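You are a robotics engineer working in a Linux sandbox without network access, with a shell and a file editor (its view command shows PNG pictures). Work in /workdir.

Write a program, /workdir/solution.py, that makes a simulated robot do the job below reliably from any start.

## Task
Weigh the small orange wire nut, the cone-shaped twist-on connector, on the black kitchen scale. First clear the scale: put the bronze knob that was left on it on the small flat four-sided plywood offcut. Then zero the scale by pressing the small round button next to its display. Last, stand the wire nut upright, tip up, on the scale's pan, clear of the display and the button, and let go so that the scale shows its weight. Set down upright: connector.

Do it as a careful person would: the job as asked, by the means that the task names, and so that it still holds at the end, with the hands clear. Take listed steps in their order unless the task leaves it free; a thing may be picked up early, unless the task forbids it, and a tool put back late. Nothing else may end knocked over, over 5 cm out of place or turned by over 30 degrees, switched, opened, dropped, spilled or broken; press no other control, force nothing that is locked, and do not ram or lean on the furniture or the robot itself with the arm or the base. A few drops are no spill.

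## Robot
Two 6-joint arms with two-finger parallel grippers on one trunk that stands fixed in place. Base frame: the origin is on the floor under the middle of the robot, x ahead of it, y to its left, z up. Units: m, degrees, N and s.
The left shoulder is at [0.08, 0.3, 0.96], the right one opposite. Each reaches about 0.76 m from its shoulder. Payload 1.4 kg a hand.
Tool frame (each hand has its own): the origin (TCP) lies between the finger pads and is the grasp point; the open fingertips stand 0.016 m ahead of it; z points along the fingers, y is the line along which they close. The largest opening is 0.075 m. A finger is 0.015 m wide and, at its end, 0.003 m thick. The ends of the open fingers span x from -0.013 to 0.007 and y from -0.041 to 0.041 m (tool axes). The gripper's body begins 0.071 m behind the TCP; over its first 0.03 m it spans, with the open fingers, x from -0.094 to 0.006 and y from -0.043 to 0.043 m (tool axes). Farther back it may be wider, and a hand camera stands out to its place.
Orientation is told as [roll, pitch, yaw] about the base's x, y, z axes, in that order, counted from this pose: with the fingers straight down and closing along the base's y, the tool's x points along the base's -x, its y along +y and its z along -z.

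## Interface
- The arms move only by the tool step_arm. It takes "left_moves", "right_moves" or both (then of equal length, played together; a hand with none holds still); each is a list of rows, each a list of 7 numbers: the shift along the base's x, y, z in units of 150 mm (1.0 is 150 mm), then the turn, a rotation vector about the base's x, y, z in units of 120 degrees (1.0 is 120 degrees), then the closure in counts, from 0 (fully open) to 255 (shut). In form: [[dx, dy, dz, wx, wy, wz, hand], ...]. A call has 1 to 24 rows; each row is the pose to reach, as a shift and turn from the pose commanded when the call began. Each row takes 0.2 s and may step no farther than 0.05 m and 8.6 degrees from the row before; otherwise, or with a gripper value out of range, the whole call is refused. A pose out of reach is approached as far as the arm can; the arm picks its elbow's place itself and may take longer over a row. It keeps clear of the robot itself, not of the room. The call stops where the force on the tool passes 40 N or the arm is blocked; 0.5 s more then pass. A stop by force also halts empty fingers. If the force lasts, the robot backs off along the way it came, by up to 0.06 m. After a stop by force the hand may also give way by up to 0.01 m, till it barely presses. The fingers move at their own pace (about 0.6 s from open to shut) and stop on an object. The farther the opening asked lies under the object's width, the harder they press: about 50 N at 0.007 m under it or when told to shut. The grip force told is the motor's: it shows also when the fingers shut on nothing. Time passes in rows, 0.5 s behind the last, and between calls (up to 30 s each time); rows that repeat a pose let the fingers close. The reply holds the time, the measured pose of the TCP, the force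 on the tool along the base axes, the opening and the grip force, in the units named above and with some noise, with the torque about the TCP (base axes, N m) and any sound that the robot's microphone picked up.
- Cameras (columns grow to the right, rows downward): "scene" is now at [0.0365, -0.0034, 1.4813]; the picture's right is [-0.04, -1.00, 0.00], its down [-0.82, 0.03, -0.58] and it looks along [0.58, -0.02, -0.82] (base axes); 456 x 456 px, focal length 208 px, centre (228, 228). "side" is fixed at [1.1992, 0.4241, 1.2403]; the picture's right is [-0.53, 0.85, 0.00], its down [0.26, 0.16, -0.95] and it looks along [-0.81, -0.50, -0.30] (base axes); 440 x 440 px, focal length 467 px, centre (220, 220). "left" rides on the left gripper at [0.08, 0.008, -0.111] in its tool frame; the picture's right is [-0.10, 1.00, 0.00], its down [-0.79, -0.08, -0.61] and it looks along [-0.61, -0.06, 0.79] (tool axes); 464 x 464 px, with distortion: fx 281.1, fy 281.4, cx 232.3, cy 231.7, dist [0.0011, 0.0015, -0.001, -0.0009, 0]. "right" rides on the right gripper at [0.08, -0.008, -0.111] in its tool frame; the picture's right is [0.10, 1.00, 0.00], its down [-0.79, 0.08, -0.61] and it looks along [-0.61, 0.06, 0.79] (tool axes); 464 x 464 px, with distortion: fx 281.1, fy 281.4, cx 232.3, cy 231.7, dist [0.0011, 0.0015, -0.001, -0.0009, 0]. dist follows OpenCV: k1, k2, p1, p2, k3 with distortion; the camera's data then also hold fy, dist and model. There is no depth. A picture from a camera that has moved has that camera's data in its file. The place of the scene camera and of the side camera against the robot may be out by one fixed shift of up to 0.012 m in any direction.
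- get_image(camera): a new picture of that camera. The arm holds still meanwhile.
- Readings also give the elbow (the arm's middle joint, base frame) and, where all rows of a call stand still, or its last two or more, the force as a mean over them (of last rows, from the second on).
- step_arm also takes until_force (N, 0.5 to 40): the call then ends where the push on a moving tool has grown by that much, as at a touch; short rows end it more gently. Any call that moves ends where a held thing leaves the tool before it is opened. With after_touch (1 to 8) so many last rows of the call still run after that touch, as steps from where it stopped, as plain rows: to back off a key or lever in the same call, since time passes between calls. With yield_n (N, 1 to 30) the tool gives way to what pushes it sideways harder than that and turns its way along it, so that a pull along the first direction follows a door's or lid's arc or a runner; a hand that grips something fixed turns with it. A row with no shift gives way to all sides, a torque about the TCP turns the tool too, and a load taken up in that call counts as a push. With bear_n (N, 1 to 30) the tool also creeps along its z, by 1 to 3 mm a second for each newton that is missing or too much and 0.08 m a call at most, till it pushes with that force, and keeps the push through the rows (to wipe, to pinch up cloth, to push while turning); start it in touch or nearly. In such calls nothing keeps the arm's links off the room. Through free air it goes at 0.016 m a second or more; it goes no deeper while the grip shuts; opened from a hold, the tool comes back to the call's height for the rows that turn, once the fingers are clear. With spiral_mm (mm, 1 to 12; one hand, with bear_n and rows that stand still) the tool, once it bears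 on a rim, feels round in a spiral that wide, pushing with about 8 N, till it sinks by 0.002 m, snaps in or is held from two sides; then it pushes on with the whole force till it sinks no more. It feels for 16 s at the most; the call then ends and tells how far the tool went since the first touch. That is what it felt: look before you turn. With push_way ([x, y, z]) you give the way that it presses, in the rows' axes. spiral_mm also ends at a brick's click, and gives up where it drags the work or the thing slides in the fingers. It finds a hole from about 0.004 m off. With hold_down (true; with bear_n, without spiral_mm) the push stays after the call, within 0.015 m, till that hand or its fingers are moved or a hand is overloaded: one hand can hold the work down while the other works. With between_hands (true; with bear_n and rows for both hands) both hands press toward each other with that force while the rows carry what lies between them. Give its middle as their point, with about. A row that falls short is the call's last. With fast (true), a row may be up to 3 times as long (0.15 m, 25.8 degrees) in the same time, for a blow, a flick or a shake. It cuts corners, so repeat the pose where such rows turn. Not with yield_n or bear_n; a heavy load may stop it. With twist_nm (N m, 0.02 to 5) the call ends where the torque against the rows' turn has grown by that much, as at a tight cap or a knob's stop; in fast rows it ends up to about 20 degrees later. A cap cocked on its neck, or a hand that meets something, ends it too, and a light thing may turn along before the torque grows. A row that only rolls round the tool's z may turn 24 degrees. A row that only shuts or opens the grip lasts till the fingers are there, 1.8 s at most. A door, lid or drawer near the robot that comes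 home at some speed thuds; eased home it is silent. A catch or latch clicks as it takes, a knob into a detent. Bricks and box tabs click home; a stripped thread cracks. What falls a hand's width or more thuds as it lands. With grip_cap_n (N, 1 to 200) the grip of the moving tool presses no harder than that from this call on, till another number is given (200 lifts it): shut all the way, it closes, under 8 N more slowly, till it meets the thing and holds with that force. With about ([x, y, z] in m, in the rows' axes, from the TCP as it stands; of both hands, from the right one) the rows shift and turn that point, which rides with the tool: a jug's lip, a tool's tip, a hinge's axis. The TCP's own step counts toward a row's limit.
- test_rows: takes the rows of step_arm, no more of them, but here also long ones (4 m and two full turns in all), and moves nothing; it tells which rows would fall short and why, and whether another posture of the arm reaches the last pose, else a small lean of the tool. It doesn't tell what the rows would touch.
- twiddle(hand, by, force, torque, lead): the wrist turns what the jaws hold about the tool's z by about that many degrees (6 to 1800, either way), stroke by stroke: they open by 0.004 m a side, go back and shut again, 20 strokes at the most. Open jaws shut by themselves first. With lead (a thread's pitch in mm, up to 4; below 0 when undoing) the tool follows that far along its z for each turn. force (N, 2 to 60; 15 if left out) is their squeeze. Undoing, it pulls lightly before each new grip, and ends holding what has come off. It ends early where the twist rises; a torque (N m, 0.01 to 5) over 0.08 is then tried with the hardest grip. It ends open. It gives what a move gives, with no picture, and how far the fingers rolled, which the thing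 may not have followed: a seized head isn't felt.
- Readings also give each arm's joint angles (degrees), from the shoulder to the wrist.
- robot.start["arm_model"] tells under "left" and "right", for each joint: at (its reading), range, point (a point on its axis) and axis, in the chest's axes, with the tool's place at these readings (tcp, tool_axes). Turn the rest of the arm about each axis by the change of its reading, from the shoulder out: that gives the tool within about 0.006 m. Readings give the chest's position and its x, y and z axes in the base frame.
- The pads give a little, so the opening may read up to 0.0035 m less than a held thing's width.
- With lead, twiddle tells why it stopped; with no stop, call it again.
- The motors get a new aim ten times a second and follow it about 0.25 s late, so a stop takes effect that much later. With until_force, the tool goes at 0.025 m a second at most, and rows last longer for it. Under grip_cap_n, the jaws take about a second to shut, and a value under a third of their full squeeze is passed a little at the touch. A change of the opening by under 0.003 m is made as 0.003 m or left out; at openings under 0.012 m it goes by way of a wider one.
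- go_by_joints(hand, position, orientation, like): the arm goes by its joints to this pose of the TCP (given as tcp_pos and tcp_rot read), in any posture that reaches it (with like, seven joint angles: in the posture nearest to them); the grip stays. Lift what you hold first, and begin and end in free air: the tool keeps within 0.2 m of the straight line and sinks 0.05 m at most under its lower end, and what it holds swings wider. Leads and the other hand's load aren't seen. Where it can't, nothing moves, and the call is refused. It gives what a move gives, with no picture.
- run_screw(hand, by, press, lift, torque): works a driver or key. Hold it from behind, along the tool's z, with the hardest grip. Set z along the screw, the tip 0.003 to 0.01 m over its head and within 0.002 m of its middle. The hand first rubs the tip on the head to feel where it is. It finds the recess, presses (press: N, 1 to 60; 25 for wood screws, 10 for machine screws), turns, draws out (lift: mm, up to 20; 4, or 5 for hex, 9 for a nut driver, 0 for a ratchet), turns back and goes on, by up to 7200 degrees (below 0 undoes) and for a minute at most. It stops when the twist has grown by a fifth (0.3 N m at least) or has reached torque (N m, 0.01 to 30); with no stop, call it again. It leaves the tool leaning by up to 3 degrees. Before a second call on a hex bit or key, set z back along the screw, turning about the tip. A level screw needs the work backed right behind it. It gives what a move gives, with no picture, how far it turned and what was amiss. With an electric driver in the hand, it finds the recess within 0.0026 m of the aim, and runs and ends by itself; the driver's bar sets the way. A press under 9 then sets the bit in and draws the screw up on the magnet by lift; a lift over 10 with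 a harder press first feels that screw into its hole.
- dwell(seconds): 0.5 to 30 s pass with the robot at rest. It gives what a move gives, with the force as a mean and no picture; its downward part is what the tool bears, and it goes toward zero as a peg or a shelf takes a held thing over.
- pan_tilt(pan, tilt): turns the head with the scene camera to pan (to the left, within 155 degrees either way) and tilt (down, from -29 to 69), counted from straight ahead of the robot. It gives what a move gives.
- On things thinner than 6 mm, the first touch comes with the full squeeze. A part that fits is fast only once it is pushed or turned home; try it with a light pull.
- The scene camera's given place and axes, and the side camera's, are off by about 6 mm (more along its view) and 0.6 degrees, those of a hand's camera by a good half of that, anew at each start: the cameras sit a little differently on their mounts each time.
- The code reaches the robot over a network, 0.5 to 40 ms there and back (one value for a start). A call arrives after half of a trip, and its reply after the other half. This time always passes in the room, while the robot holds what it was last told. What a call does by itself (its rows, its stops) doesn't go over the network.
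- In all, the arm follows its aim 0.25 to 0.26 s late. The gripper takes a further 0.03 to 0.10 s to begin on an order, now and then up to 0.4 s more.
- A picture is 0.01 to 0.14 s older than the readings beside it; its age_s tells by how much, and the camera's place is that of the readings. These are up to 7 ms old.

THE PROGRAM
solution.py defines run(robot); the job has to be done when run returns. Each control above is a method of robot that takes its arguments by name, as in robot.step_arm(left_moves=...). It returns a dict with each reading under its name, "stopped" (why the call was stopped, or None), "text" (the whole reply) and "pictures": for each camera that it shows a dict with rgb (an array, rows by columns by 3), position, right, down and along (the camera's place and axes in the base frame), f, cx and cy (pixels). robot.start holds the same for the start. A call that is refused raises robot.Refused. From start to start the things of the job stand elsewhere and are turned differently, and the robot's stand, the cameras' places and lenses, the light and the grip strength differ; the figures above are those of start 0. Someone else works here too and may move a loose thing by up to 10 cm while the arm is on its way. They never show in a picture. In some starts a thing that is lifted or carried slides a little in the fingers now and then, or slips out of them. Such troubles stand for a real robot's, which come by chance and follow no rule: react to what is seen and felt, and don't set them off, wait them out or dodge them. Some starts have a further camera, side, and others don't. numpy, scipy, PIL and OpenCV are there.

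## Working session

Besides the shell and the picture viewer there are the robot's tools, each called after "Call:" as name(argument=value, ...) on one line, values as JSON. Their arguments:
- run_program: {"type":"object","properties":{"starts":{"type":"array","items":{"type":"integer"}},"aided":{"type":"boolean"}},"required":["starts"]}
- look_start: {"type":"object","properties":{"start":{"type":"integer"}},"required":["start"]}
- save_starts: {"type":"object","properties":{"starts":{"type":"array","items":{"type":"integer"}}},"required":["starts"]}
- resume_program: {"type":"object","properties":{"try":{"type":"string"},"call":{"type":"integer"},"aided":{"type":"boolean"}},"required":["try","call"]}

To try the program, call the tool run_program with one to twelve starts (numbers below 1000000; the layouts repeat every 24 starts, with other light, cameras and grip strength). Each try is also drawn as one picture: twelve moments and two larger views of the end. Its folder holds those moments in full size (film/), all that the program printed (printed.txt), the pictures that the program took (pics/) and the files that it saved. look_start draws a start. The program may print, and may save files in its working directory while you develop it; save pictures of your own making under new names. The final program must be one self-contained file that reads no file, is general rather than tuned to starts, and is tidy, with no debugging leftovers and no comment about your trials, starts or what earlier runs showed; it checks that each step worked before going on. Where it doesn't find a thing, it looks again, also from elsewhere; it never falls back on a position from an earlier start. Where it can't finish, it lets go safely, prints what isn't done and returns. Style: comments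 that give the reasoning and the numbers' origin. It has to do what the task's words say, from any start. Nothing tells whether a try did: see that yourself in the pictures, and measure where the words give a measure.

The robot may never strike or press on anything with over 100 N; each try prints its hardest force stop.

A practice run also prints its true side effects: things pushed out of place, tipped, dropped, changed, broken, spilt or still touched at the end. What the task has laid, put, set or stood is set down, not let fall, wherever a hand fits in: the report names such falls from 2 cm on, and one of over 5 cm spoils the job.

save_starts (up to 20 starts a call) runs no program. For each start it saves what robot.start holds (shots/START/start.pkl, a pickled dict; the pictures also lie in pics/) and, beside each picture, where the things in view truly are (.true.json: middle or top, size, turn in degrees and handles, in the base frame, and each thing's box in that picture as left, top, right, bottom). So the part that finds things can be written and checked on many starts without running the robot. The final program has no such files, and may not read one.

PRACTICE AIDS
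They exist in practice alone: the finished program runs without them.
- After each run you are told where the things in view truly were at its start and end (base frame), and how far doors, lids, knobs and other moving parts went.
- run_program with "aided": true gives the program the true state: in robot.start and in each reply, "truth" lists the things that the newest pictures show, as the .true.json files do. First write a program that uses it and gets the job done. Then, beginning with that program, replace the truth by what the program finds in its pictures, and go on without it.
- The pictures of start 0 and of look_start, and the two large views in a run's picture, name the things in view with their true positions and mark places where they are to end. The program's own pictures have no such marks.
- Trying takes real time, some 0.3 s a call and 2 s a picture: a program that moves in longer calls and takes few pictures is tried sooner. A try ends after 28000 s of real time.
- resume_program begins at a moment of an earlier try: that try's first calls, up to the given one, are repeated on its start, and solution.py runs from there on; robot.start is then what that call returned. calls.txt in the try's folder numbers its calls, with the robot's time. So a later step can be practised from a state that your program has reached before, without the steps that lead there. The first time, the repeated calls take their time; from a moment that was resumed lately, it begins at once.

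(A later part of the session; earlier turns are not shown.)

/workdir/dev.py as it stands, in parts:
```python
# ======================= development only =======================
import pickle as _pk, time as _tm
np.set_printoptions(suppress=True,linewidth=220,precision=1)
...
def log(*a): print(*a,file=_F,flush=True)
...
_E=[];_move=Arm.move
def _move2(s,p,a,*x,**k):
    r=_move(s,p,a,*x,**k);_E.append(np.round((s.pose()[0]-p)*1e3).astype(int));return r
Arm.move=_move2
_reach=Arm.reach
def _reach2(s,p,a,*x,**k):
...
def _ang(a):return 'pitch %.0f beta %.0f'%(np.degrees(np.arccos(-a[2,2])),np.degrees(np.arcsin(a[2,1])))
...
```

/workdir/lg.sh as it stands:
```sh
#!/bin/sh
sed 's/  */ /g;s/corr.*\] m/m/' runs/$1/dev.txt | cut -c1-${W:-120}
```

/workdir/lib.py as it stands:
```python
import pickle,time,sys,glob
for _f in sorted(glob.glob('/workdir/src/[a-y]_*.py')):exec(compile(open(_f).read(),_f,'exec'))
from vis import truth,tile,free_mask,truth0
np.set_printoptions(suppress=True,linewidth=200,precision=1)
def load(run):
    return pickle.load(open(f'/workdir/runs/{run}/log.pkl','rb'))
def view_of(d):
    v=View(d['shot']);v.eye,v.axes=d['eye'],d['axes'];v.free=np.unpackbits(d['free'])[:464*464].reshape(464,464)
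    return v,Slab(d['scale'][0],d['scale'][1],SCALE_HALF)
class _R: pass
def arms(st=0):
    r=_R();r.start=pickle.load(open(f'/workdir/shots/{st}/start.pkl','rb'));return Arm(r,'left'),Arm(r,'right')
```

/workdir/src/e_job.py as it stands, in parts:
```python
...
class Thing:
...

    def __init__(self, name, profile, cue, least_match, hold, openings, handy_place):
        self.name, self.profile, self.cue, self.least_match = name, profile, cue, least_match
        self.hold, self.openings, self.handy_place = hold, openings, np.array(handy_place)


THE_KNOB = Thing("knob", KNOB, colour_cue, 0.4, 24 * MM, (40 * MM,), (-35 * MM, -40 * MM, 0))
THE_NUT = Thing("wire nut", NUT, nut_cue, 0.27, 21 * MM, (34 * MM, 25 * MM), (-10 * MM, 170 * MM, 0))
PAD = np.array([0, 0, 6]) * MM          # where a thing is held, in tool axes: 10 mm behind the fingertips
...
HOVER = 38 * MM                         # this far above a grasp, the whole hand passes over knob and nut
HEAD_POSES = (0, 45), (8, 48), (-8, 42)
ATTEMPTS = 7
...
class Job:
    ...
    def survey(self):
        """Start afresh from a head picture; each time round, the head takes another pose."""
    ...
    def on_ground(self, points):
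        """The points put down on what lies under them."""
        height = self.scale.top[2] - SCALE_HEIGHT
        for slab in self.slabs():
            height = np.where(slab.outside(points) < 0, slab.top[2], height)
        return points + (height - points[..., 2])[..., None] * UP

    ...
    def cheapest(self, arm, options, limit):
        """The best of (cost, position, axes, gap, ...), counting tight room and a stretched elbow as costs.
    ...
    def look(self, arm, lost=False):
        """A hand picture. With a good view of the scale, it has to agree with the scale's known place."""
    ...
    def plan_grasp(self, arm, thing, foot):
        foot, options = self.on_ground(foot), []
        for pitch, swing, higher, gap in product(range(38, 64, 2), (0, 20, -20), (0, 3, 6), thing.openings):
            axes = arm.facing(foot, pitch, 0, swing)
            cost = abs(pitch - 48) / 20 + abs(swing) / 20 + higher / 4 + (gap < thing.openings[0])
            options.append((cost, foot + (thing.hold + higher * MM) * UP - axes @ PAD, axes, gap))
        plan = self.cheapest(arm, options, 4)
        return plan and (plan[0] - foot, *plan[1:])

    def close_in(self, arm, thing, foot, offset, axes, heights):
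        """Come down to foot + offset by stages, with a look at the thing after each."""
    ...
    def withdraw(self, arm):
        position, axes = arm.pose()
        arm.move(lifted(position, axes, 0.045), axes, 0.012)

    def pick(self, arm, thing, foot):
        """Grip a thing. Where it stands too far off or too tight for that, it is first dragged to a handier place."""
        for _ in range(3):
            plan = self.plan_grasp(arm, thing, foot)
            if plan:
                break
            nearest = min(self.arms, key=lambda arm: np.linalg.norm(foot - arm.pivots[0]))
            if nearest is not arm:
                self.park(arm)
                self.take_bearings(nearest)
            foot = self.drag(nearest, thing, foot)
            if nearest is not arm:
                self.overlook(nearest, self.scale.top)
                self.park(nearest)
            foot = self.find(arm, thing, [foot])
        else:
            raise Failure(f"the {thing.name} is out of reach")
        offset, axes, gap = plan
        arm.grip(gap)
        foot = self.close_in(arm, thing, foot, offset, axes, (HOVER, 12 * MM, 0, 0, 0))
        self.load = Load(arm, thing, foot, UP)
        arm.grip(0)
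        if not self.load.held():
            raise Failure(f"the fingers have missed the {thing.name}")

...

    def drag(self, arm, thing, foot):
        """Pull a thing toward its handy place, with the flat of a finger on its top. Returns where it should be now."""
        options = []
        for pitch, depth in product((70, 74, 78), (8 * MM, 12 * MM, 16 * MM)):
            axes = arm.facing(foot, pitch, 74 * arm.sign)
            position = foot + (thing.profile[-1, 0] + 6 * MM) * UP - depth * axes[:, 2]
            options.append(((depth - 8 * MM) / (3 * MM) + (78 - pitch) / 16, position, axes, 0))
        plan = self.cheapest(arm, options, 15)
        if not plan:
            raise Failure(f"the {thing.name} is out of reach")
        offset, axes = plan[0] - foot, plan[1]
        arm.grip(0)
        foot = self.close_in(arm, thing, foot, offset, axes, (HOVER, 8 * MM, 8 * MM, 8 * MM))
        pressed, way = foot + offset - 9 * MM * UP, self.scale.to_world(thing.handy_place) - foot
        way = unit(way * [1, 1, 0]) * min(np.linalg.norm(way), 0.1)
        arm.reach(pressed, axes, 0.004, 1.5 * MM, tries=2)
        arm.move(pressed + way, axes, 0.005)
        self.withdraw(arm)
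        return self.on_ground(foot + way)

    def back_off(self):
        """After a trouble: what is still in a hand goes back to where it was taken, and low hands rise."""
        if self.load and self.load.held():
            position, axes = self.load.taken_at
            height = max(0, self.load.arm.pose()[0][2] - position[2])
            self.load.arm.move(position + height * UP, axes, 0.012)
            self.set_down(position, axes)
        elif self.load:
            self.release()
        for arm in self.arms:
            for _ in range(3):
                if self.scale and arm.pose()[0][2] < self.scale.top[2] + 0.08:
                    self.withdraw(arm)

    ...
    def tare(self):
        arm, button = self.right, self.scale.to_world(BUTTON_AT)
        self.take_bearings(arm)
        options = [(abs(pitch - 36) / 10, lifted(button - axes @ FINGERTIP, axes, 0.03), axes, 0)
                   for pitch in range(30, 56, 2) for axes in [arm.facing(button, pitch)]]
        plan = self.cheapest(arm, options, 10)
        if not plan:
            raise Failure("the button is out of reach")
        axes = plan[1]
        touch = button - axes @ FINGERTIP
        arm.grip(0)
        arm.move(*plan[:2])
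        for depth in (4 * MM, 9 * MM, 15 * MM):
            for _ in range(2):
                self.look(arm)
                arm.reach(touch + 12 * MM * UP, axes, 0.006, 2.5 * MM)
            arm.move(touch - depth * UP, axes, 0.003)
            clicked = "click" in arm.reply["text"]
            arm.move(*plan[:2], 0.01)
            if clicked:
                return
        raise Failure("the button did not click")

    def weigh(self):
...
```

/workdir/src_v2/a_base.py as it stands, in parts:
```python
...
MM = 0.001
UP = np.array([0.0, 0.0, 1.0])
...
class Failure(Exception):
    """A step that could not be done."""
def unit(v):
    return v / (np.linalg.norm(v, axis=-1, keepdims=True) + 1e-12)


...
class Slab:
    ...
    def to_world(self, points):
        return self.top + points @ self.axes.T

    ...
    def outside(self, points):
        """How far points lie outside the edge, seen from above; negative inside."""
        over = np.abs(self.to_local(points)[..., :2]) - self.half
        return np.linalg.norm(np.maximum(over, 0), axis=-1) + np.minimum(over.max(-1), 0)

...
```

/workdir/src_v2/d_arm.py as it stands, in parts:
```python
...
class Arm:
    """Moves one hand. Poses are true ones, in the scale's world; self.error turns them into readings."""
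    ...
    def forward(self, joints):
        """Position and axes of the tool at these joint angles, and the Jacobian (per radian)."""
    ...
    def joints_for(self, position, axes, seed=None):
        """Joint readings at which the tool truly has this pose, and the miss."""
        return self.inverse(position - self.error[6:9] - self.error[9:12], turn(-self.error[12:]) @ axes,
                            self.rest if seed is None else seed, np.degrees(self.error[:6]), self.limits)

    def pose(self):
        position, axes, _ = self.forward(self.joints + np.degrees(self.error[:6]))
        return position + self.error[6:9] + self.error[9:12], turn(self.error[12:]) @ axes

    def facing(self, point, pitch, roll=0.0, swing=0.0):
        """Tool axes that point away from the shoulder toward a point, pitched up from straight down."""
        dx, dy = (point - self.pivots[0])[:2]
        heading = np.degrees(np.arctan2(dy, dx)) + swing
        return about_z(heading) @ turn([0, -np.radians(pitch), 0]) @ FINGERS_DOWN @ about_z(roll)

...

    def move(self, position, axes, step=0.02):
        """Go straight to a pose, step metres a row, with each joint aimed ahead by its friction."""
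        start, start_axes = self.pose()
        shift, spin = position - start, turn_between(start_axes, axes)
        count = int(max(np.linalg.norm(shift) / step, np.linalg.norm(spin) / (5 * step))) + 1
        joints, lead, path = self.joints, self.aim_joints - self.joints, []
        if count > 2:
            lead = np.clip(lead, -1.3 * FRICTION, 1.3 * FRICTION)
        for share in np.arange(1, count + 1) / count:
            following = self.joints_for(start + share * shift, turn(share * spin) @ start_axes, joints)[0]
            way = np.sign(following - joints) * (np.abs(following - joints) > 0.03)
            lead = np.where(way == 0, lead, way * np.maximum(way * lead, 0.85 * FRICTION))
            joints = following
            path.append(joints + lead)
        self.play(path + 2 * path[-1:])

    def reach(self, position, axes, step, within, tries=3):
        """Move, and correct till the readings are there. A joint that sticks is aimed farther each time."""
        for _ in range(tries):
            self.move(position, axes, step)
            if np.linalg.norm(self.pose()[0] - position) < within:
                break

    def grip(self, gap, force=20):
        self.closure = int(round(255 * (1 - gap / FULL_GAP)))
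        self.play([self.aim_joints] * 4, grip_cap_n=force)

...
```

View /workdir/runs/016_start89/film.png

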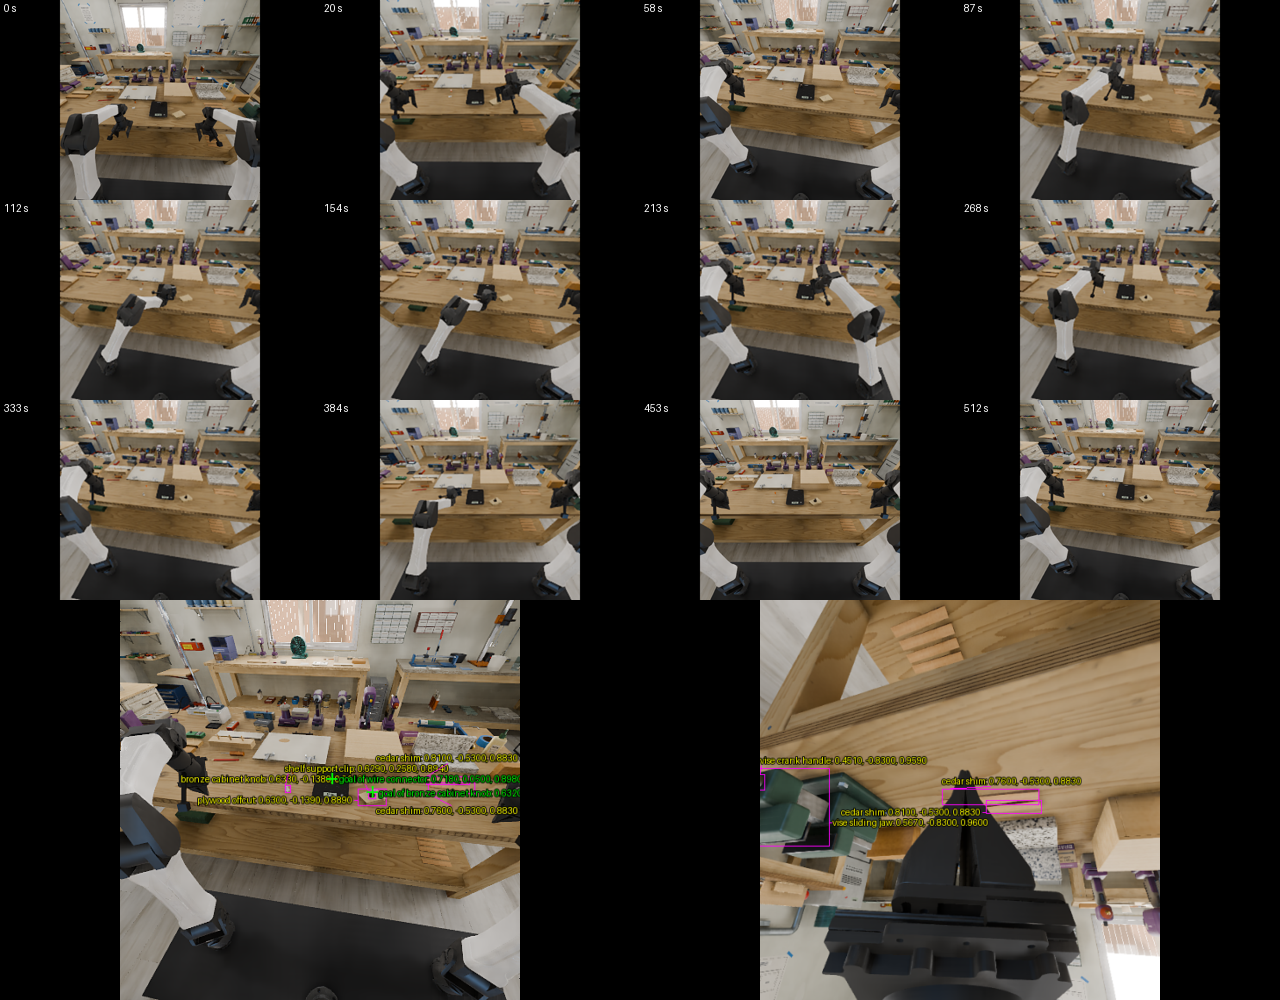

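```bash
cd /workdir && for r in 113 137; do echo "--- $r"; ./lg.sh 016_start$r | sed -n '/== weigh/,$p' | grep -E "TRUTH|== drag|err .* [0-9]*\] elbow.*Fz [2-9]" | head -40; done; for r in 89 113 137; do echo "--- $r";  ./lg.sh 016_start$r | sed -n '/== tare/,/== weigh/p' | cut -c1-110| head -24; done
```

```text
--- 113
== drag 
reach 131 l [775.7 301. 909.6] err [ 0 -2 1] elbow 62 Fz 2.1 gap 0.0
reach 134 l [779.8 300.3 892.2] err [ 2 2 13] [ 3 1 13] elbow 59 Fz 2.8 gap 0.0
== drag 
reach 145 l [772.9 307.3 909.9] err [0 2 5] [ 1 -1 4] [1 0 2] elbow 62 Fz 2.2 gap 0.0
reach 149 l [772.7 303.5 909.9] err [1 2 3] [1 1 4] [0 0 2] elbow 63 Fz 3.0 gap 0.0
 TRUTH 156 nut [789. 311. 892.] tilt 0 yaw -122.0
== drag 
reach 167 l [772.3 300.5 892.9] err [2 1 9] [ 2 -1 8] elbow 62 Fz 2.9 gap 0.0
 TRUTH 168 nut [780. 300. 892.] tilt 0 yaw -129.0
== drag 
reach 187 l [760.4 293.3 911.5] err [0 1 3] [0 0 0] elbow 68 Fz 2.2 gap 0.0
 TRUTH 191 nut [785. 300. 893.] tilt 0 yaw -129.0
reach 192 l [766.2 288.6 892.4] err [ 2 0 10] [ 2 0 10] elbow 65 Fz 2.6 gap 0.0
== drag 
reach 206 l [765.3 291.7 896. ] err [1 0 8] [2 0 7] elbow 63 Fz 3.0 gap 0.0
 TRUTH 207 nut [775. 292. 892.] tilt 0 yaw -112.0
== drag 
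 TRUTH 220 nut [764. 284. 892.] tilt 0 yaw -112.0
== drag 
reach 240 l [743.1 272.3 910.8] err [-1 0 0] elbow 76 Fz 2.1 gap 0.0
reach 243 l [746.2 272.2 893.9] err [ 2 -1 9] [ 2 -1 9] elbow 74 Fz 3.1 gap 0.0
 TRUTH 244 nut [763. 281. 892.] tilt 0 yaw -130.0
== drag 
 TRUTH 256 nut [767. 280. 893.] tilt 1 yaw -130.0
reach 257 l [745.1 269. 893.7] err [ 2 0 10] [3 2 9] elbow 74 Fz 2.1 gap 0.0
 TRUTH 258 nut [761. 278. 892.] tilt 0 yaw -129.0
== drag 
 TRUTH 270 nut [764. 277. 893.] tilt 1 yaw -130.0
reach 271 l [742. 266.2 893.9] err [ 1 0 10] [ 3 0 10] elbow 75 Fz 2.1 gap 0.0
== drag 
reach 296 l [745. 269.4 894. ] err [ 1 -1 7] [3 0 7] elbow 76 Fz 2.6 gap 0.0
 TRUTH 297 nut [754. 275. 892.] tilt 0 yaw -156.0
 TRUTH 313 nut [755. 274. 900.] tilt 1 yaw -156.0
 TRUTH 314 nut [745. 274. 909.] tilt 1 yaw -156.0
 TRUTH 315 nut [746. 273. 914.] tilt 1 yaw -156.0
 TRUTH 316 nut [750. 274. 929.] tilt 2 yaw -156.0
 TRUTH 318 nut [700. 53. 919.] tilt 2 yaw -176.0
 TRUTH 320 nut [701. 52. 915.] tilt 2 yaw -176.0
 TRUTH 321 nut [702. 51. 911.] tilt 1 yaw -176.0
--- 137
== drag 
reach 114 l [781.4 306.7 900.6] err [ 2 0 11] [ 3 -1 11] elbow 60 Fz 3.9 gap 0.0
== drag 
 TRUTH 128 nut [787. 310. 892.] tilt 0 yaw -135.0
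== drag 
reach 140 l [774.1 306.7 900.7] err [ 1 -1 8] [2 1 8] elbow 63 Fz 3.1 gap 0.0
 TRUTH 141 nut [768. 292. 886.] tilt 98 yaw 113.0
--- 89
== tare 
look 102 r tcp [ 543. -39.3 1019.8] m 0.66 n 164 gap 33.5
look 105 r tcp [595.9 -16.6 937.7] m 0.70 n 127 gap 0.0
reach 107 r [609.6 -12.4 924.5] err [-2 0 -5] [1 1 0] elbow 47 Fz 0.9 gap 0.0
look 108 r tcp [611.2 -12.3 923.7] m 0.64 n 127 gap 0.0
reach 109 r [609.6 -12.4 924.5] err [-1 0 -1] elbow 47 Fz -1.7 gap 0.0
 !! call 110 step_arm None ['heard: click']
== weigh 
--- 113
== tare 
look 64 r tcp [ 528.8 -41. 1013.1] m 0.70 n 166 gap 33.5
look 67 r tcp [584.7 -13.7 935.6] m 0.72 n 128 gap 0.0
reach 70 r [595.5 -13.6 918.2] err [1 0 4] [-1 2 -5] [ 0 -1 -3] elbow 40 Fz -1.3 gap 0.0
look 71 r tcp [595.9 -14.1 915. ] m 0.65 n 125 gap 0.0
reach 72 r [595.5 -13.6 918.2] err [1 1 1] elbow 40 Fz -0.7 gap 0.0
look 75 r tcp [587.5 -19.4 934.3] m 0.68 n 130 gap 0.0
reach 76 r [595.5 -13.6 918.2] err [-1 1 -1] elbow 40 Fz -2.2 gap 0.0
look 77 r tcp [595.8 -14.8 917.5] m 0.64 n 125 gap 0.0
reach 78 r [595.5 -13.6 918.2] err [0 0 1] elbow 40 Fz -1.7 gap 0.0
look 81 r tcp [590.1 -18.7 939.6] m 0.69 n 132 gap 0.0
reach 84 r [595.5 -13.6 918.2] err [-2 -1 -2] [2 1 4] [ 0 1 -6] elbow 42 Fz -2.9 gap 0.0
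look 85 r tcp [595.2 -12.9 912.3] m 0.67 n 123 gap 0.0
reach 87 r [595.5 -13.6 918.2] err [2 1 5] [0 1 2] elbow 40 Fz 0.8 gap 0.0
== survey [689.6 41.7 885.5] -0.5
== tare 
look 95 r tcp [ 541.1 -41.9 1000.8] m 0.70 n 159 gap 0.0
look 98 r tcp [585.5 -19.9 931.3] m 0.71 n 127 gap 0.0
reach 99 r [597.8 -15.4 916.8] err [-1 0 -1] elbow 40 Fz -1.0 gap 0.0
look 100 r tcp [597.3 -15.7 915.6] m 0.65 n 125 gap 0.0
reach 101 r [597.8 -15.4 916.8] err [ 0 0 -1] elbow 41 Fz 0.3 gap 0.0
look 104 r tcp [588.8 -21.6 931.7] m 0.70 n 129 gap 0.0
reach 105 r [597.8 -15.4 916.8] err [ 0 -1 1] elbow 39 Fz -0.8 gap 0.0
look 106 r tcp [598.6 -16.5 918.4] m 0.65 n 126 gap 0.0
--- 137
== tare 
look 57 r tcp [ 537.2 -40.6 1018.9] m 0.69 n 161 gap 33.6
look 60 r tcp [590. -13.9 941. ] m 0.77 n 127 gap 0.0
reach 61 r [601.9 -10.2 924.3] err [-2 0 -1] elbow 48 Fz -1.0 gap 0.0
look 62 r tcp [600.3 -11. 922.9] m 0.75 n 123 gap 0.0
reach 65 r [601.9 -10.2 924.3] err [3 1 1] [ 0 -1 -4] [-1 1 1] elbow 47 Fz 1.5 gap 0.0
look 68 r tcp [590.9 -16.2 936. ] m 0.78 n 125 gap 0.0
reach 69 r [601.9 -10.2 924.3] err [ 0 0 -2] elbow 47 Fz -1.4 gap 0.0
look 70 r tcp [602.2 -10.5 922.8] m 0.74 n 124 gap 0.0
reach 71 r [601.9 -10.2 924.3] err [ 0 1 -1] elbow 46 Fz -0.9 gap 0.0
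look 74 r tcp [592.6 -15.6 942. ] m 0.76 n 128 gap 0.0
reach 77 r [601.9 -10.2 924.3] err [-2 -1 -2] [2 1 2] [2 1 2] elbow 46 Fz -0.1 gap 0.0
look 78 r tcp [603.7 -9.8 925.9] m 0.74 n 125 gap 0.0
reach 81 r [601.9 -10.2 924.3] err [-1 0 -4] [1 0 4] [0 0 3] elbow 47 Fz 0.7 gap 0.0
== survey [693.7 45.8 892.2] -0.5
== tare 
look 89 r tcp [ 520.7 -49.5 1013.1] m 0.71 n 155 gap 0.0
look 92 r tcp [589. -16. 933.2] m 0.77 n 123 gap 0.0
reach 93 r [601.8 -11.3 923.6] err [-1 0 -2] elbow 39 Fz -1.9 gap 0.0
look 94 r tcp [601.4 -11.8 921.9] m 0.76 n 122 gap 0.0
reach 97 r [601.8 -11.3 923.6] err [1 1 7] [ 1 0 -3] [-1 0 -3] elbow 40 Fz -1.7 gap 0.0
 !! call 98 step_arm None ['heard: click']
== weigh 
```

```bash
cd /workdir && cat > t37.py <<'E'
from lib import *
import re
for d in sorted(glob.glob('runs/01[236]_*')):
    run=d[5:];txt=open(d+'/dev.txt').read()
    if '== tare' not in txt:continue
    J=pickle.load(open(d+'/joints.pkl','rb'));R=arms(0)[1];clicks=[int(x) for x in re.findall(r'call (\d+) step_arm None \[.heard: click',txt)]
    out=[]
    for seg in re.findall(r'== tare(.*?)(?:== weigh|== survey|cpu)',txt,re.S):
        ns=[int(x) for x in re.findall(r'reach (\d+) r',seg)][1::2]
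        for n in ns:
            j=[j for j in J if j['n']==n+1]
            if not j:continue
            j=j[0];p0=R.forward(j['q0'])[0];p1,a1,_=R.forward(j['q']);pa=R.forward(j['path'][-1])[0]
            out.append('%s[d %s aim %.0f F %.1f]'%('*' if n+1 in clicks else '',np.round((p1-p0)*1e3).astype(int),(pa-p0)[2]*1e3,j['F'][2]))
    print(run,'pitch %.0f'%np.degrees(np.arccos(-a1[2,2])),*out)
E
python t37.py
```

```text
012_start10 pitch 34 *[d [  0   0 -12] aim -9 F 1.7]
012_start11 pitch 35 *[d [  0  -1 -12] aim -23 F 2.8]
012_start13 pitch 39 *[d [  1   0 -12] aim -23 F 3.2]
012_start15 pitch 39 [d [  0  -1 -13] aim -10 F 2.1] *[d [  2   1 -18] aim -36 F 5.7]
012_start16 pitch 35 *[d [  1   0 -14] aim -23 F 3.0]
012_start18 pitch 36 *[d [  1   0 -14] aim -24 F 3.7]
012_start19 pitch 37 *[d [  0   0 -13] aim -25 F 6.9]
012_start20 pitch 43 *[d [  3   1 -14] aim -25 F 4.0]
012_start9 pitch 38 [d [ -1  -1 -13] aim -10 F 2.9] *[d [  1   0 -11] aim -14 F 3.3]
013_start36 pitch 38 [d [ -1  -1 -11] aim -10 F 2.6] *[d [  0   1 -10] aim -14 F 4.1]
013_start38 pitch 43 [d [  0   0 -12] aim -24 F 2.3] *[d [  1   0 -13] aim -27 F 5.8]
013_start41 pitch 43 [d [ -1  -1 -17] aim -10 F 1.3] [d [  0   1 -13] aim -13 F 3.0] [d [  0   0 -15] aim -22 F 4.2] [d [  2   0 -11] aim -10 F 2.0] [d [  0   0 -14] aim -14 F 2.1] [d [  0   0 -15] aim -21 F 3.2] [d [  1  -1 -14] aim -9 F 2.8] [d [  1  -1 -15] aim -15 F 1.8] [d [  0  -1 -17] aim -22 F 3.8] [d [  0   0 -14] aim -6 F 1.8] [d [  0   1 -15] aim -15 F 3.4] [d [ -1   1 -15] aim -21 F 2.3] [d [  0   0 -14] aim -10 F 1.7] [d [ -2  -1 -16] aim -18 F -0.8] *[d [  0   1 -16] aim -21 F 3.7]
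013_start45 pitch 37 *[d [ 0  0 -9] aim -10 F 2.3]
013_start46 pitch 40 *[d [  2   1 -12] aim -22 F 3.7]
013_start47 pitch 39 *[d [  1   1 -12] aim -22 F 3.0]
016_start113 pitch 47 [d [  0   0 -12] aim -8 F 1.9] [d [  2   1 -13] aim -13 F 0.9] [d [  4   2 -16] aim -21 F 1.8] [d [  1   1 -10] aim -9 F 1.9] [d [  1   2 -12] aim -14 F 3.0] *[d [  6   4 -14] aim -18 F 2.3]
016_start137 pitch 44 [d [  2   0 -12] aim -8 F 0.7] [d [  4   2 -13] aim -12 F 1.9] [d [  9   5 -18] aim -40 F 3.6] *[d [ 2  1 -9] aim -8 F 2.8]
016_start48 pitch 36 *[d [  0  -1 -13] aim -10 F 1.9]
016_start53 pitch 38 [d [  1   1 -10] aim -7 F 3.0] *[d [ -1  -1 -17] aim -21 F 4.1]
016_start60 pitch 38 [d [  1   0 -12] aim -8 F 1.8] *[d [ -1   0 -14] aim -18 F 3.7]
016_start89 pitch 47 *[d [  3   1 -11] aim -10 F 0.5]
```

```bash
cd /workdir && cat > t38.py <<'E'
from lib import *
np.set_printoptions(precision=2)
AR=arms(0)
for runs in ('016_start113','016_start137','016_start48','016_start53','016_start60','013_start41','013_start36'):
  for side,arm in zip(('left','right'),AR):
    A=[];b=[]
    for j in pickle.load(open(f'runs/{runs}/joints.pkl','rb')):
        if j['side']!=side:continue
        Jm=arm.forward(j['q'])[2];dq=np.radians(j['path'][-1]-j['q']);G=-np.linalg.inv(Jm).T[:3]
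        if j['q'][2]<45:continue
        A.append(np.c_[G*dq,G[:,1:4]]);b.append(j['F'])
    A=np.concatenate(A);b=np.concatenate(b);x=np.linalg.lstsq(A,b,rcond=None)[0]
    print(runs,side,len(b)//3,x,'res %.2f of %.2f'%((A@x-b).std(),b.std()))
E
python t38.py
```

```text
016_start113 left 133 [ 65.84  46.03  11.26 -23.1   -8.27  16.7   -1.08  -1.2   -0.97] res 1.74 of 3.28
016_start113 right 27 [ 17.93  56.73   7.86 -12.7  -25.14 -16.94  -4.22  -4.29  -4.32] res 1.50 of 3.37
016_start137 left 97 [ 46.86  56.82  -1.98 -22.67   6.78  11.12   0.35   0.07   0.41] res 1.71 of 3.61
016_start137 right 48 [ 35.99  31.35  15.28 -18.26   0.55  -8.73 -10.96 -10.98 -10.9 ] res 1.56 of 3.00
016_start48 left 12 [ 30.53  62.31   5.74 -17.79 -12.83  -6.63  -5.45  -5.39  -5.36] res 1.69 of 3.33
016_start48 right 35 [ 32.53  36.54  16.35 -23.31   3.44  29.95  -6.2   -6.27  -6.18] res 1.83 of 2.81
016_start53 left 36 [ 55.2   46.78  12.9  -36.18 -20.64  -8.09   6.61   6.45   6.6 ] res 1.99 of 3.53
016_start53 right 42 [26.45 58.71  1.34 -9.73  1.08 -4.72  0.85  0.76  0.93] res 2.02 of 3.34
016_start60 left 23 [ 73.19  57.68   6.44 -33.84  16.03   3.64   7.     7.16   7.23] res 1.76 of 3.14
016_start60 right 31 [ -4.6   26.78  13.86 -26.99  44.86 -29.4   -4.7   -4.72  -4.72] res 2.26 of 2.99
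013_start41 left 38 [ 20.2   54.16  10.71 -19.05   3.79 -26.2   -0.97  -1.06  -0.83] res 1.79 of 3.75
013_start41 right 70 [ 43.25  32.3   19.   -13.61 -17.38   4.61   1.     1.04   0.98] res 2.51 of 3.43
013_start36 left 12 [ 33.86  63.52   4.76 -30.7  -34.46  66.03   1.07   0.86   0.95] res 0.98 of 2.75
013_start36 right 34 [ 46.99  42.63  24.5  -12.05 -20.56  -3.13   1.45   1.52   1.49] res 1.59 of 2.79
```

```bash
cd /workdir && python - <<'E'
p='src/e_job.py';s=open(p).read()
def rep(a,b):
    global s
    assert s.count(a)==1,(s.count(a),a);s=s.replace(a,b)
rep("hold, openings, handy_place):","hold, openings):")
rep("self.hold, self.openings, self.handy_place = hold, openings, np.array(handy_place)","self.hold, self.openings = hold, openings")
rep(", (-35 * MM, -40 * MM, 0))",")");rep(", (-10 * MM, 170 * MM, 0))",")")
rep("HEAD_POSES =","""EASY_REACH = 0.665                      # from the shoulder; farther off, the camera under a level grip meets the bench
NEAR_PAN = np.array([-35, -40, 0]) * MM  # a place on the pan that both arms reach
HEAD_POSES =""")
rep("        plan = self.cheapest(arm, options, 4)\n","        plan = self.cheapest(arm, options, 4 if arm.reach_for(foot) > EASY_REACH else 15)\n")
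rep("key=lambda arm: np.linalg.norm(foot - arm.pivots[0]))","key=lambda arm: arm.reach_for(foot))")
rep("too far off or too tight for that, it is first dragged to a handier place","too far off for that, it is first dragged nearer")
a=s.index("    def drag(self");b=s.index("    def back_off")
s=s[:a]+'''    def drag(self, arm, thing, foot):
        """Pull a thing nearer, with the flat of a finger on its top. Returns where it should be now."""
        options = []
        for pitch, short in product((68, 70, 74, 78), (4, 8, 12, 16)):
            axes = arm.facing(foot, pitch, 74 * arm.sign)
            position = foot + (thing.profile[-1, 0] + 7 * MM) * UP - short * MM * axes[:, 2]
            options.append(((short - 4) / 4 + abs(pitch - 69) / 4, position, axes, 0))
        plan = self.cheapest(arm, options, 15)
        if not plan:
            raise Failure(f"the {thing.name} is out of reach")
        offset, axes = plan[0] - foot, plan[1]
        arm.grip(0)
        foot = self.close_in(arm, thing, foot, offset, axes, (HOVER, 8 * MM, 8 * MM, 8 * MM))
        if self.scale.outside(foot) < 0:
            way = (self.scale.to_world(NEAR_PAN) - foot) * [1, 1, 0]
        else:
            way = unit((arm.pivots[0] - foot) * [1, 1, 0]) * (arm.reach_for(foot) - EASY_REACH)
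        way *= min(1, 0.1 / np.linalg.norm(way))
        arm.reach(foot + offset - 9 * MM * UP, axes, 0.004, 1.5 * MM, tries=2)
        arm.move(arm.pose()[0] + way, axes, 0.004, sink=8 * MM)
        self.withdraw(arm)
        return self.on_ground(foot + way)

'''+s[b:]
rep('''        for depth in (4 * MM, 9 * MM, 15 * MM):
            for _ in range(2):
                self.look(arm)
                arm.reach(touch + 12 * MM * UP, axes, 0.006, 2.5 * MM)
            arm.move(touch - depth * UP, axes, 0.003)
            clicked = "click" in arm.reply["text"]
            arm.move(*plan[:2], 0.01)
            if clicked:
                return
        raise Failure("the button did not click")
''','''        for _ in range(2):
            self.look(arm)
            arm.reach(touch + 12 * MM * UP, axes, 0.006, 2.5 * MM)
        for depth in (4, 5, 6, 8, 10, 12):
            arm.move(touch - depth * MM * UP, axes, 0.003 if depth == 4 else 0.02)
            if "click" in arm.reply["text"]:
                return self.withdraw(arm)
        raise Failure("the button did not click")
''')
open(p,'w').write(s)
p='src/d_arm.py';s=open(p).read()
rep("def move(self, position, axes, step=0.02):","def move(self, position, axes, step=0.02, sink=0.0):")
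rep("self.joints_for(start + share * shift, turn","self.joints_for(start + share * shift - sink * UP, turn")
rep('''    def facing(self''','''    def reach_for(self, point):
        """How far a point is from the shoulder, seen from above."""
        return np.linalg.norm((point - self.pivots[0])[:2])

    def facing(self''')
open(p,'w').write(s)
p='dev.py';s=open(p).read()
rep("r=_move(s,p,a,*x,**k);_E.append(np.round((s.pose()[0]-p)*1e3).astype(int));return r","""r=_move(s,p,a,*x,**k);_E.append(np.round((s.pose()[0]-p)*1e3).astype(int))
    if _sys._getframe(1).f_code.co_name in('tare','drag'):log('move',s.robot.n,s.side[0],p*1e3,_ang(a),'err',_E[-1],'F',s.reply[s.side+'_contact_force'])
    return r""")
rep("import pickle as _pk,","import sys as _sys, pickle as _pk,")
open(p,'w').write(s)
E
cat > exp6.py <<'E'

def run(robot):
    job=Job(robot);job.survey()
    _m=Arm.move
    def mv(s,*a,**k):
        r=_m(s,*a,**k)
        if k.get('sink') or (s is job.right and s.pose()[0][2]<job.scale.top[2]+.024):
            e,d=s.error,s.doubt;v=s.look(job.scale);s.error,s.doubt=e,d
        return r
    for step in (job.tare,job.weigh):
        for k in range(2):
            try:step();break
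            except Failure as e:print(e);job.back_off();job.survey()
E
./build.sh exp6.py
```

```text
(no output)
```

Call:
run_program(starts=[113,137,161,185], aided=true)

```text
start 113: the program ran to its end; ended at 112 s after 63 calls; force stops 0; side effects: none; picture: runs/017_start113/film.png
truly, at the start (base frame, m): bronze cabinet knob middle [0.765, 0.023, 0.911], turned 77.0 degrees; plywood offcut middle [0.63, -0.139, 0.889], turned 123.0 degrees; kitchen scale tare button middle [0.614, -0.005, 0.899], slid to -0.0 (shut 0.0, open 0.002); wire connector middle [0.794, 0.314, 0.892], turned -121.0 degrees; kitchen scale pan top [0.718, 0.05, 0.898], turned -90.0 degrees; shelf support clip middle [0.71, 0.31, 0.886], turned 90.0 degrees; kitchen scale middle [0.7, 0.05, 0.889], turned -90.0 degrees; cedar shim middle [0.76, -0.53, 0.883], turned 88.0 degrees
truly, at the end (base frame, m): bronze cabinet knob middle [0.765, 0.023, 0.911], turned 77.0 degrees; plywood offcut middle [0.63, -0.139, 0.889], turned 123.0 degrees; kitchen scale tare button middle [0.614, -0.005, 0.899], slid to -0.0 (shut 0.0, open 0.002); wire connector middle [0.702, 0.064, 0.91], turned -141.0 degrees; kitchen scale pan top [0.718, 0.05, 0.898], turned -90.0 degrees; kitchen scale middle [0.7, 0.05, 0.889], turned -90.0 degrees; shelf support clip middle [0.71, 0.31, 0.886], turned 90.0 degrees; first hinge screw middle [0.88, 0.166, 0.912], slid to 0.0 (shut 0.0, open 0.014); second hinge screw middle [0.88, 0.214, 0.912], slid to 0.0 (shut 0.0, open 0.014); cedar shim middle [0.76, -0.53, 0.883], turned 88.0 degrees; vise crank handle middle [0.451, -0.83, 0.959], turned to 0.0 degrees (shut 0.0, open 2880.0); vise sliding jaw middle [0.567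, -0.83, 0.96], slid to 0.0 (shut 0.0, open 0.048); cedar shim middle [0.81, -0.53, 0.883], turned 93.0 degrees
truly, parts that move: kitchen scale tare button slides from 0 (shut) to 2 (open) mm: -0 at the start, -0 to -0 on the way, -0 at the end; vise sliding jaw slides from 0 (shut) to 48 (open) mm: 0 at the start, 0 to 0 on the way, 0 at the end; first hinge screw slides from 0 (shut) to 14 (open) mm: 0 at the start, 0 to 0 on the way, 0 at the end; second hinge screw slides from 0 (shut) to 14 (open) mm: 0 at the start, 0 to 0 on the way, 0 at the end; third hinge screw slides from 0 (shut) to 14 (open) mm: 0 at the start, 0 to 0 on the way, 0 at the end; fourth hinge screw slides from 0 (shut) to 14 (open) mm: 14 at the start, 14 to 14 on the way, 14 at the end; first dowel slides from 0 (shut) to 16 (open) mm: 0 at the start, 0 to 0 on the way, 0 at the end; vise crank handle turns from 0 (shut) to 2880 (open) degrees: 0 at the start, 0 to 0 on the way, 0 at the end

start 137: the program ran to its end; ended at 147 s after 81 calls; force stops 0; side effects: none; picture: runs/017_start137/film.png
truly, at the start (base frame, m): bronze cabinet knob middle [0.765, 0.023, 0.911], turned 77.0 degrees; plywood offcut middle [0.63, -0.139, 0.889], turned 123.0 degrees; kitchen scale tare button middle [0.614, -0.005, 0.899], slid to -0.0 (shut 0.0, open 0.002); wire connector middle [0.794, 0.314, 0.892], turned -121.0 degrees; kitchen scale pan top [0.718, 0.05, 0.898], turned -90.0 degrees; shelf support clip middle [0.71, 0.31, 0.886], turned 90.0 degrees; kitchen scale middle [0.7, 0.05, 0.889], turned -90.0 degrees; cedar shim middle [0.76, -0.53, 0.883], turned 88.0 degrees
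truly, at the end (base frame, m): bronze cabinet knob middle [0.765, 0.023, 0.911], turned 77.0 degrees; plywood offcut middle [0.63, -0.139, 0.889], turned 123.0 degrees; kitchen scale tare button middle [0.614, -0.005, 0.899], slid to -0.0 (shut 0.0, open 0.002); wire connector middle [0.706, 0.048, 0.91], turned -150.0 degrees; kitchen scale pan top [0.718, 0.05, 0.898], turned -90.0 degrees; kitchen scale middle [0.7, 0.05, 0.889], turned -90.0 degrees; shelf support clip middle [0.71, 0.31, 0.886], turned 90.0 degrees; first hinge screw middle [0.88, 0.166, 0.912], slid to 0.0 (shut 0.0, open 0.014); second hinge screw middle [0.88, 0.214, 0.912], slid to 0.0 (shut 0.0, open 0.014); cedar shim middle [0.76, -0.53, 0.883], turned 88.0 degrees; vise sliding jaw middle [0.567, -0.83, 0.96], slid to 0.0 (shut 0.0, open 0.048); cedar shim middle [0.81, -0.53, 0.883], turned 93.0 degrees
truly, parts that move: kitchen scale tare button slides from 0 (shut) to 2 (open) mm: -0 at the start, -0 to 0.2 on the way, -0 at the end; vise crank handle turns from 0 (shut) to 2880 (open) degrees: 0 at the start, 0 to 0 on the way, 0 at the end; vise sliding jaw slides from 0 (shut) to 48 (open) mm: 0 at the start, 0 to 0 on the way, 0 at the end; first hinge screw slides from 0 (shut) to 14 (open) mm: 0 at the start, 0 to 0 on the way, 0 at the end; second hinge screw slides from 0 (shut) to 14 (open) mm: 0 at the start, 0 to 0 on the way, 0 at the end; third hinge screw slides from 0 (shut) to 14 (open) mm: 0 at the start, 0 to 0 on the way, 0 at the end; fourth hinge screw slides from 0 (shut) to 14 (open) mm: 14 at the start, 14 to 14 on the way, 14 at the end; first dowel slides from 0 (shut) to 16 (open) mm: 0 at the start, 0 to 0 on the way, 0 at the end
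the wire nut is no longer where it was seen

start 161: the program ran to its end; ended at 157 s after 89 calls; force stops 0; side effects: none; picture: runs/017_start161/film.png
truly, at the start (base frame, m): bronze cabinet knob middle [0.765, 0.023, 0.911], turned 77.0 degrees; plywood offcut middle [0.63, -0.139, 0.889], turned 123.0 degrees; kitchen scale tare button middle [0.614, -0.005, 0.899], slid to -0.0 (shut 0.0, open 0.002); wire connector middle [0.794, 0.314, 0.892], turned -121.0 degrees; kitchen scale pan top [0.718, 0.05, 0.898], turned -90.0 degrees; shelf support clip middle [0.71, 0.31, 0.886], turned 90.0 degrees; kitchen scale middle [0.7, 0.05, 0.889], turned -90.0 degrees; cedar shim middle [0.76, -0.53, 0.883], turned 88.0 degrees
truly, at the end (base frame, m): bronze cabinet knob middle [0.765, 0.023, 0.911], turned 77.0 degrees; plywood offcut middle [0.63, -0.139, 0.889], turned 123.0 degrees; kitchen scale tare button middle [0.614, -0.005, 0.899], slid to -0.0 (shut 0.0, open 0.002); wire connector middle [0.693, 0.067, 0.91], turned -151.0 degrees; kitchen scale pan top [0.718, 0.05, 0.898], turned -90.0 degrees; kitchen scale middle [0.7, 0.05, 0.889], turned -90.0 degrees; shelf support clip middle [0.69, 0.308, 0.886], turned 95.0 degrees; first hinge screw middle [0.88, 0.166, 0.912], slid to 0.0 (shut 0.0, open 0.014); second hinge screw middle [0.88, 0.214, 0.912], slid to 0.0 (shut 0.0, open 0.014); vise crank handle middle [0.451, -0.83, 0.959], turned to 0.0 degrees (shut 0.0, open 2880.0); cedar shim middle [0.76, -0.53, 0.883], turned 88.0 degrees; vise sliding jaw middle [0.567, -0.83, 0.96], slid to 0.0 (shut 0.0, open 0.048); cedar shim middle [0.81, -0.53, 0.883], turned 93.0 degrees; third hinge screw middle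 [0.88, 0.406, 0.912], slid to 0.0 (shut 0.0, open 0.014)
truly, parts that move: kitchen scale tare button slides from 0 (shut) to 2 (open) mm: -0 at the start, -0 to 0.1 on the way, -0 at the end; vise crank handle turns from 0 (shut) to 2880 (open) degrees: 0 at the start, 0 to 0 on the way, 0 at the end; vise sliding jaw slides from 0 (shut) to 48 (open) mm: 0 at the start, 0 to 0 on the way, 0 at the end; first hinge screw slides from 0 (shut) to 14 (open) mm: 0 at the start, 0 to 0 on the way, 0 at the end; second hinge screw slides from 0 (shut) to 14 (open) mm: 0 at the start, 0 to 0 on the way, 0 at the end; third hinge screw slides from 0 (shut) to 14 (open) mm: 0 at the start, 0 to 0 on the way, 0 at the end; fourth hinge screw slides from 0 (shut) to 14 (open) mm: 14 at the start, 14 to 14 on the way, 14 at the end; first dowel slides from 0 (shut) to 16 (open) mm: 0 at the start, 0 to 0 on the way, 0 at the end
the button did not click
the button did not click

start 185: the program ran to its end; ended at 109 s after 64 calls; force stops 0; side effects: none; picture: runs/017_start185/film.png
truly, at the start (base frame, m): bronze cabinet knob middle [0.765, 0.023, 0.911], turned 77.0 degrees; plywood offcut middle [0.63, -0.139, 0.889], turned 123.0 degrees; kitchen scale tare button middle [0.614, -0.005, 0.899], slid to -0.0 (shut 0.0, open 0.002); wire connector middle [0.794, 0.314, 0.892], turned -121.0 degrees; kitchen scale pan top [0.718, 0.05, 0.898], turned -90.0 degrees; shelf support clip middle [0.71, 0.31, 0.886], turned 90.0 degrees; kitchen scale middle [0.7, 0.05, 0.889], turned -90.0 degrees; cedar shim middle [0.76, -0.53, 0.883], turned 88.0 degrees
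truly, at the end (base frame, m): bronze cabinet knob middle [0.765, 0.023, 0.911], turned 77.0 degrees; plywood offcut middle [0.63, -0.139, 0.889], turned 123.0 degrees; kitchen scale tare button middle [0.614, -0.005, 0.899], slid to -0.0 (shut 0.0, open 0.002); wire connector middle [0.696, 0.069, 0.91], turned -144.0 degrees; kitchen scale pan top [0.718, 0.05, 0.898], turned -90.0 degrees; kitchen scale middle [0.7, 0.05, 0.889], turned -90.0 degrees; shelf support clip middle [0.7, 0.309, 0.886], turned 95.0 degrees; first hinge screw middle [0.88, 0.166, 0.912], slid to 0.0 (shut 0.0, open 0.014); second hinge screw middle [0.88, 0.214, 0.912], slid to 0.0 (shut 0.0, open 0.014); cedar shim middle [0.76, -0.53, 0.883], turned 88.0 degrees; vise sliding jaw middle [0.567, -0.83, 0.96], slid to 0.0 (shut 0.0, open 0.048); cedar shim middle [0.81, -0.53, 0.883], turned 93.0 degrees
truly, parts that move: kitchen scale tare button slides from 0 (shut) to 2 (open) mm: -0 at the start, -0 to 0.6 on the way, -0 at the end; first hinge screw slides from 0 (shut) to 14 (open) mm: 0 at the start, 0 to 0 on the way, 0 at the end; second hinge screw slides from 0 (shut) to 14 (open) mm: 0 at the start, 0 to 0 on the way, 0 at the end; third hinge screw slides from 0 (shut) to 14 (open) mm: 0 at the start, 0 to 0 on the way, 0 at the end; fourth hinge screw slides from 0 (shut) to 14 (open) mm: 14 at the start, 14 to 14 on the way, 14 at the end; first dowel slides from 0 (shut) to 16 (open) mm: 0 at the start, 0 to 0 on the way, 0 at the end; vise sliding jaw slides from 0 (shut) to 48 (open) mm: 0 at the start, 0 to 0 on the way, 0 at the end
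```

```bash
cd /workdir && for r in 113 137 161 185; do echo "--- $r"; ./lg.sh 017_start$r | grep -E "TRUTH .* nut|^move|== (tare|drag|plan)|click|^reach.*Fz [3-9]" | head -32; done
```

```text
--- 113
 TRUTH 1 nut [794. 314. 892.] tilt 0 yaw -121.0
== tare 
move 10 r [585.6 -19.4 935.3] pitch 44 beta 0 err [0 1 2] F [-7.1, -3.6, -0.5]
move 16 r [596.2 -13.7 901.3] pitch 44 beta 0 err [1 0 5] F [7.2, 4.2, 1.5]
 !! call 17 step_arm None ['heard: click']
move 17 r [596.2 -13.7 900.3] pitch 44 beta 0 err [5 2 3] F [7.3, 4.1, 2.9]
== plan left None
== drag 
reach 37 l [780.2 302.7 893. ] err [ 2 1 10] [2 0 9] elbow 51 Fz 3.5 gap 0.0
 TRUTH 38 nut [746. 312. 892.] tilt 0 yaw -120.0
move 38 l [723.7 302.6 902.3] pitch 70 beta 65 err [ 5 -1 1] F [6.8, 0.7, -0.5]
== plan left (array([-4.9, -0.1, 24.5]), 'pitch 54 beta 0', 0.034)
 TRUTH 50 nut [734. 314. 919.] tilt 0 yaw -120.0
 TRUTH 51 nut [732. 314. 922.] tilt 0 yaw -120.0
 TRUTH 53 nut [699. 69. 922.] tilt 2 yaw -142.0
 TRUTH 55 nut [702. 66. 916.] tilt 2 yaw -142.0
 TRUTH 57 nut [700. 65. 911.] tilt 1 yaw -141.0
--- 137
 TRUTH 1 nut [794. 314. 892.] tilt 0 yaw -121.0
== tare 
move 10 r [590.1 -15.6 944. ] pitch 44 beta 0 err [-2 1 2] F [-7.3, -3.2, -0.7]
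move 18 r [600.7 -10. 910. ] pitch 44 beta 0 err [0 1 5] F [6.9, 3.0, 1.9]
 !! call 19 step_arm None ['heard: click']
move 19 r [600.7 -10. 909. ] pitch 44 beta 0 err [2 0 5] F [1.2, 0.2, 2.9]
== plan left None
== drag 
 TRUTH 27 nut [811. 372. 892.] tilt 0 yaw -121.0
 TRUTH 28 nut [817. 390. 892.] tilt 0 yaw -123.0
== plan left None
== drag 
 TRUTH 50 nut [748. 386. 893.] tilt 0 yaw -121.0
 TRUTH 51 nut [744. 385. 893.] tilt 0 yaw -121.0
move 51 l [718.2 373.6 906.9] pitch 78 beta 70 err [2 0 2] F [4.3, 0.6, -1.8]
== plan left (array([-4.9, -0.6, 24.4]), 'pitch 56 beta 0', 0.034)
 TRUTH 69 nut [734. 384. 916.] tilt 0 yaw -121.0
 TRUTH 71 nut [706. 109. 919.] tilt 1 yaw -145.0
 TRUTH 72 nut [701. 52. 921.] tilt 2 yaw -150.0
 TRUTH 74 nut [701. 51. 912.] tilt 2 yaw -150.0
 TRUTH 76 nut [704. 48. 911.] tilt 3 yaw -150.0
--- 161
 TRUTH 1 nut [794. 314. 892.] tilt 0 yaw -121.0
== tare 
move 10 r [610.8 -17.9 951.6] pitch 46 beta 0 err [-2 -2 -4] F [-5.0, -4.1, -0.5]
move 16 r [621.5 -12.4 917.6] pitch 46 beta 0 err [2 2 5] F [5.4, 2.6, 0.8]
move 17 r [621.5 -12.4 916.6] pitch 46 beta 0 err [5 1 3] F [4.9, 1.7, 3.5]
move 18 r [621.5 -12.4 915.6] pitch 46 beta 0 err [3 2 4] F [-5.2, -1.6, -0.1]
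move 19 r [621.5 -12.4 913.6] pitch 46 beta 0 err [4 1 7] F [6.8, 4.2, 1.5]
move 20 r [621.5 -12.4 911.6] pitch 46 beta 0 err [5 3 8] F [-0.5, -1.0, 0.3]
move 21 r [621.5 -12.4 909.6] pitch 46 beta 0 err [4 1 9] F [-4.0, -2.4, 0.6]
== tare 
move 31 r [613. -16.5 950.2] pitch 46 beta 0 err [ 0 -2 -1] F [-6.2, -3.4, -0.3]
move 38 r [623.7 -11.1 916.2] pitch 46 beta 0 err [1 1 5] F [2.8, 2.2, 0.6]
move 39 r [623.7 -11.1 915.2] pitch 46 beta 0 err [5 2 3] F [3.5, 1.5, 3.2]
move 40 r [623.7 -11.1 914.2] pitch 46 beta 0 err [3 3 4] F [-5.8, -3.5, -0.8]
move 41 r [623.7 -11.1 912.2] pitch 46 beta 0 err [4 1 7] F [5.3, 3.4, 1.5]
move 42 r [623.7 -11.1 910.2] pitch 46 beta 0 err [7 4 7] F [3.3, 1.5, 3.7]
move 43 r [623.7 -11.1 908.2] pitch 46 beta 0 err [8 1 9] F [0.6, 0.3, 2.1]
== plan left None
== drag 
 TRUTH 62 nut [717. 314. 893.] tilt 0 yaw -125.0
move 62 l [723.1 304.7 918.2] pitch 70 beta 65 err [4 0 1] F [4.7, 0.2, 0.1]
== plan left (array([-4.7, -0.1, 24.7]), 'pitch 52 beta 0', 0.034)
 TRUTH 78 nut [718. 311. 893.] tilt 0 yaw -130.0
 TRUTH 79 nut [706. 310. 924.] tilt 0 yaw -130.0
 TRUTH 81 nut [689. 71. 922.] tilt 5 yaw -151.0
 TRUTH 83 nut [689. 71. 914.] tilt 4 yaw -151.0
 TRUTH 84 nut [693. 69. 911.] tilt 4 yaw -150.0
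 TRUTH 86 nut [693. 67. 910.] tilt 0 yaw -151.0
--- 185
 TRUTH 1 nut [794. 314. 892.] tilt 0 yaw -121.0
== tare 
move 10 r [600.1 -22.4 957.3] pitch 44 beta 0 err [-1 -1 0] F [-6.1, -3.9, -0.9]
move 17 r [610.7 -16.9 923.3] pitch 44 beta 0 err [1 0 5] F [4.5, 2.5, 0.2]
 !! call 18 step_arm None ['heard: click']
move 18 r [610.7 -16.9 922.3] pitch 44 beta 0 err [1 2 5] F [2.4, 0.4, 1.0]
== plan left None
== drag 
 TRUTH 39 nut [796. 314. 893.] tilt 5 yaw -122.0
 TRUTH 40 nut [728. 314. 893.] tilt 0 yaw -120.0
move 40 l [723.9 297.1 925.1] pitch 70 beta 65 err [4 0 1] F [5.2, 0.2, -0.7]
== plan left (array([-4.9, -0. , 24.5]), 'pitch 54 beta 0', 0.034)
 TRUTH 54 nut [715. 312. 921.] tilt 1 yaw -122.0
 TRUTH 56 nut [688. 72. 922.] tilt 2 yaw -144.0
 TRUTH 58 nut [692. 70. 911.] tilt 2 yaw -144.0
 TRUTH 59 nut [696. 69. 911.] tilt 3 yaw -144.0
```

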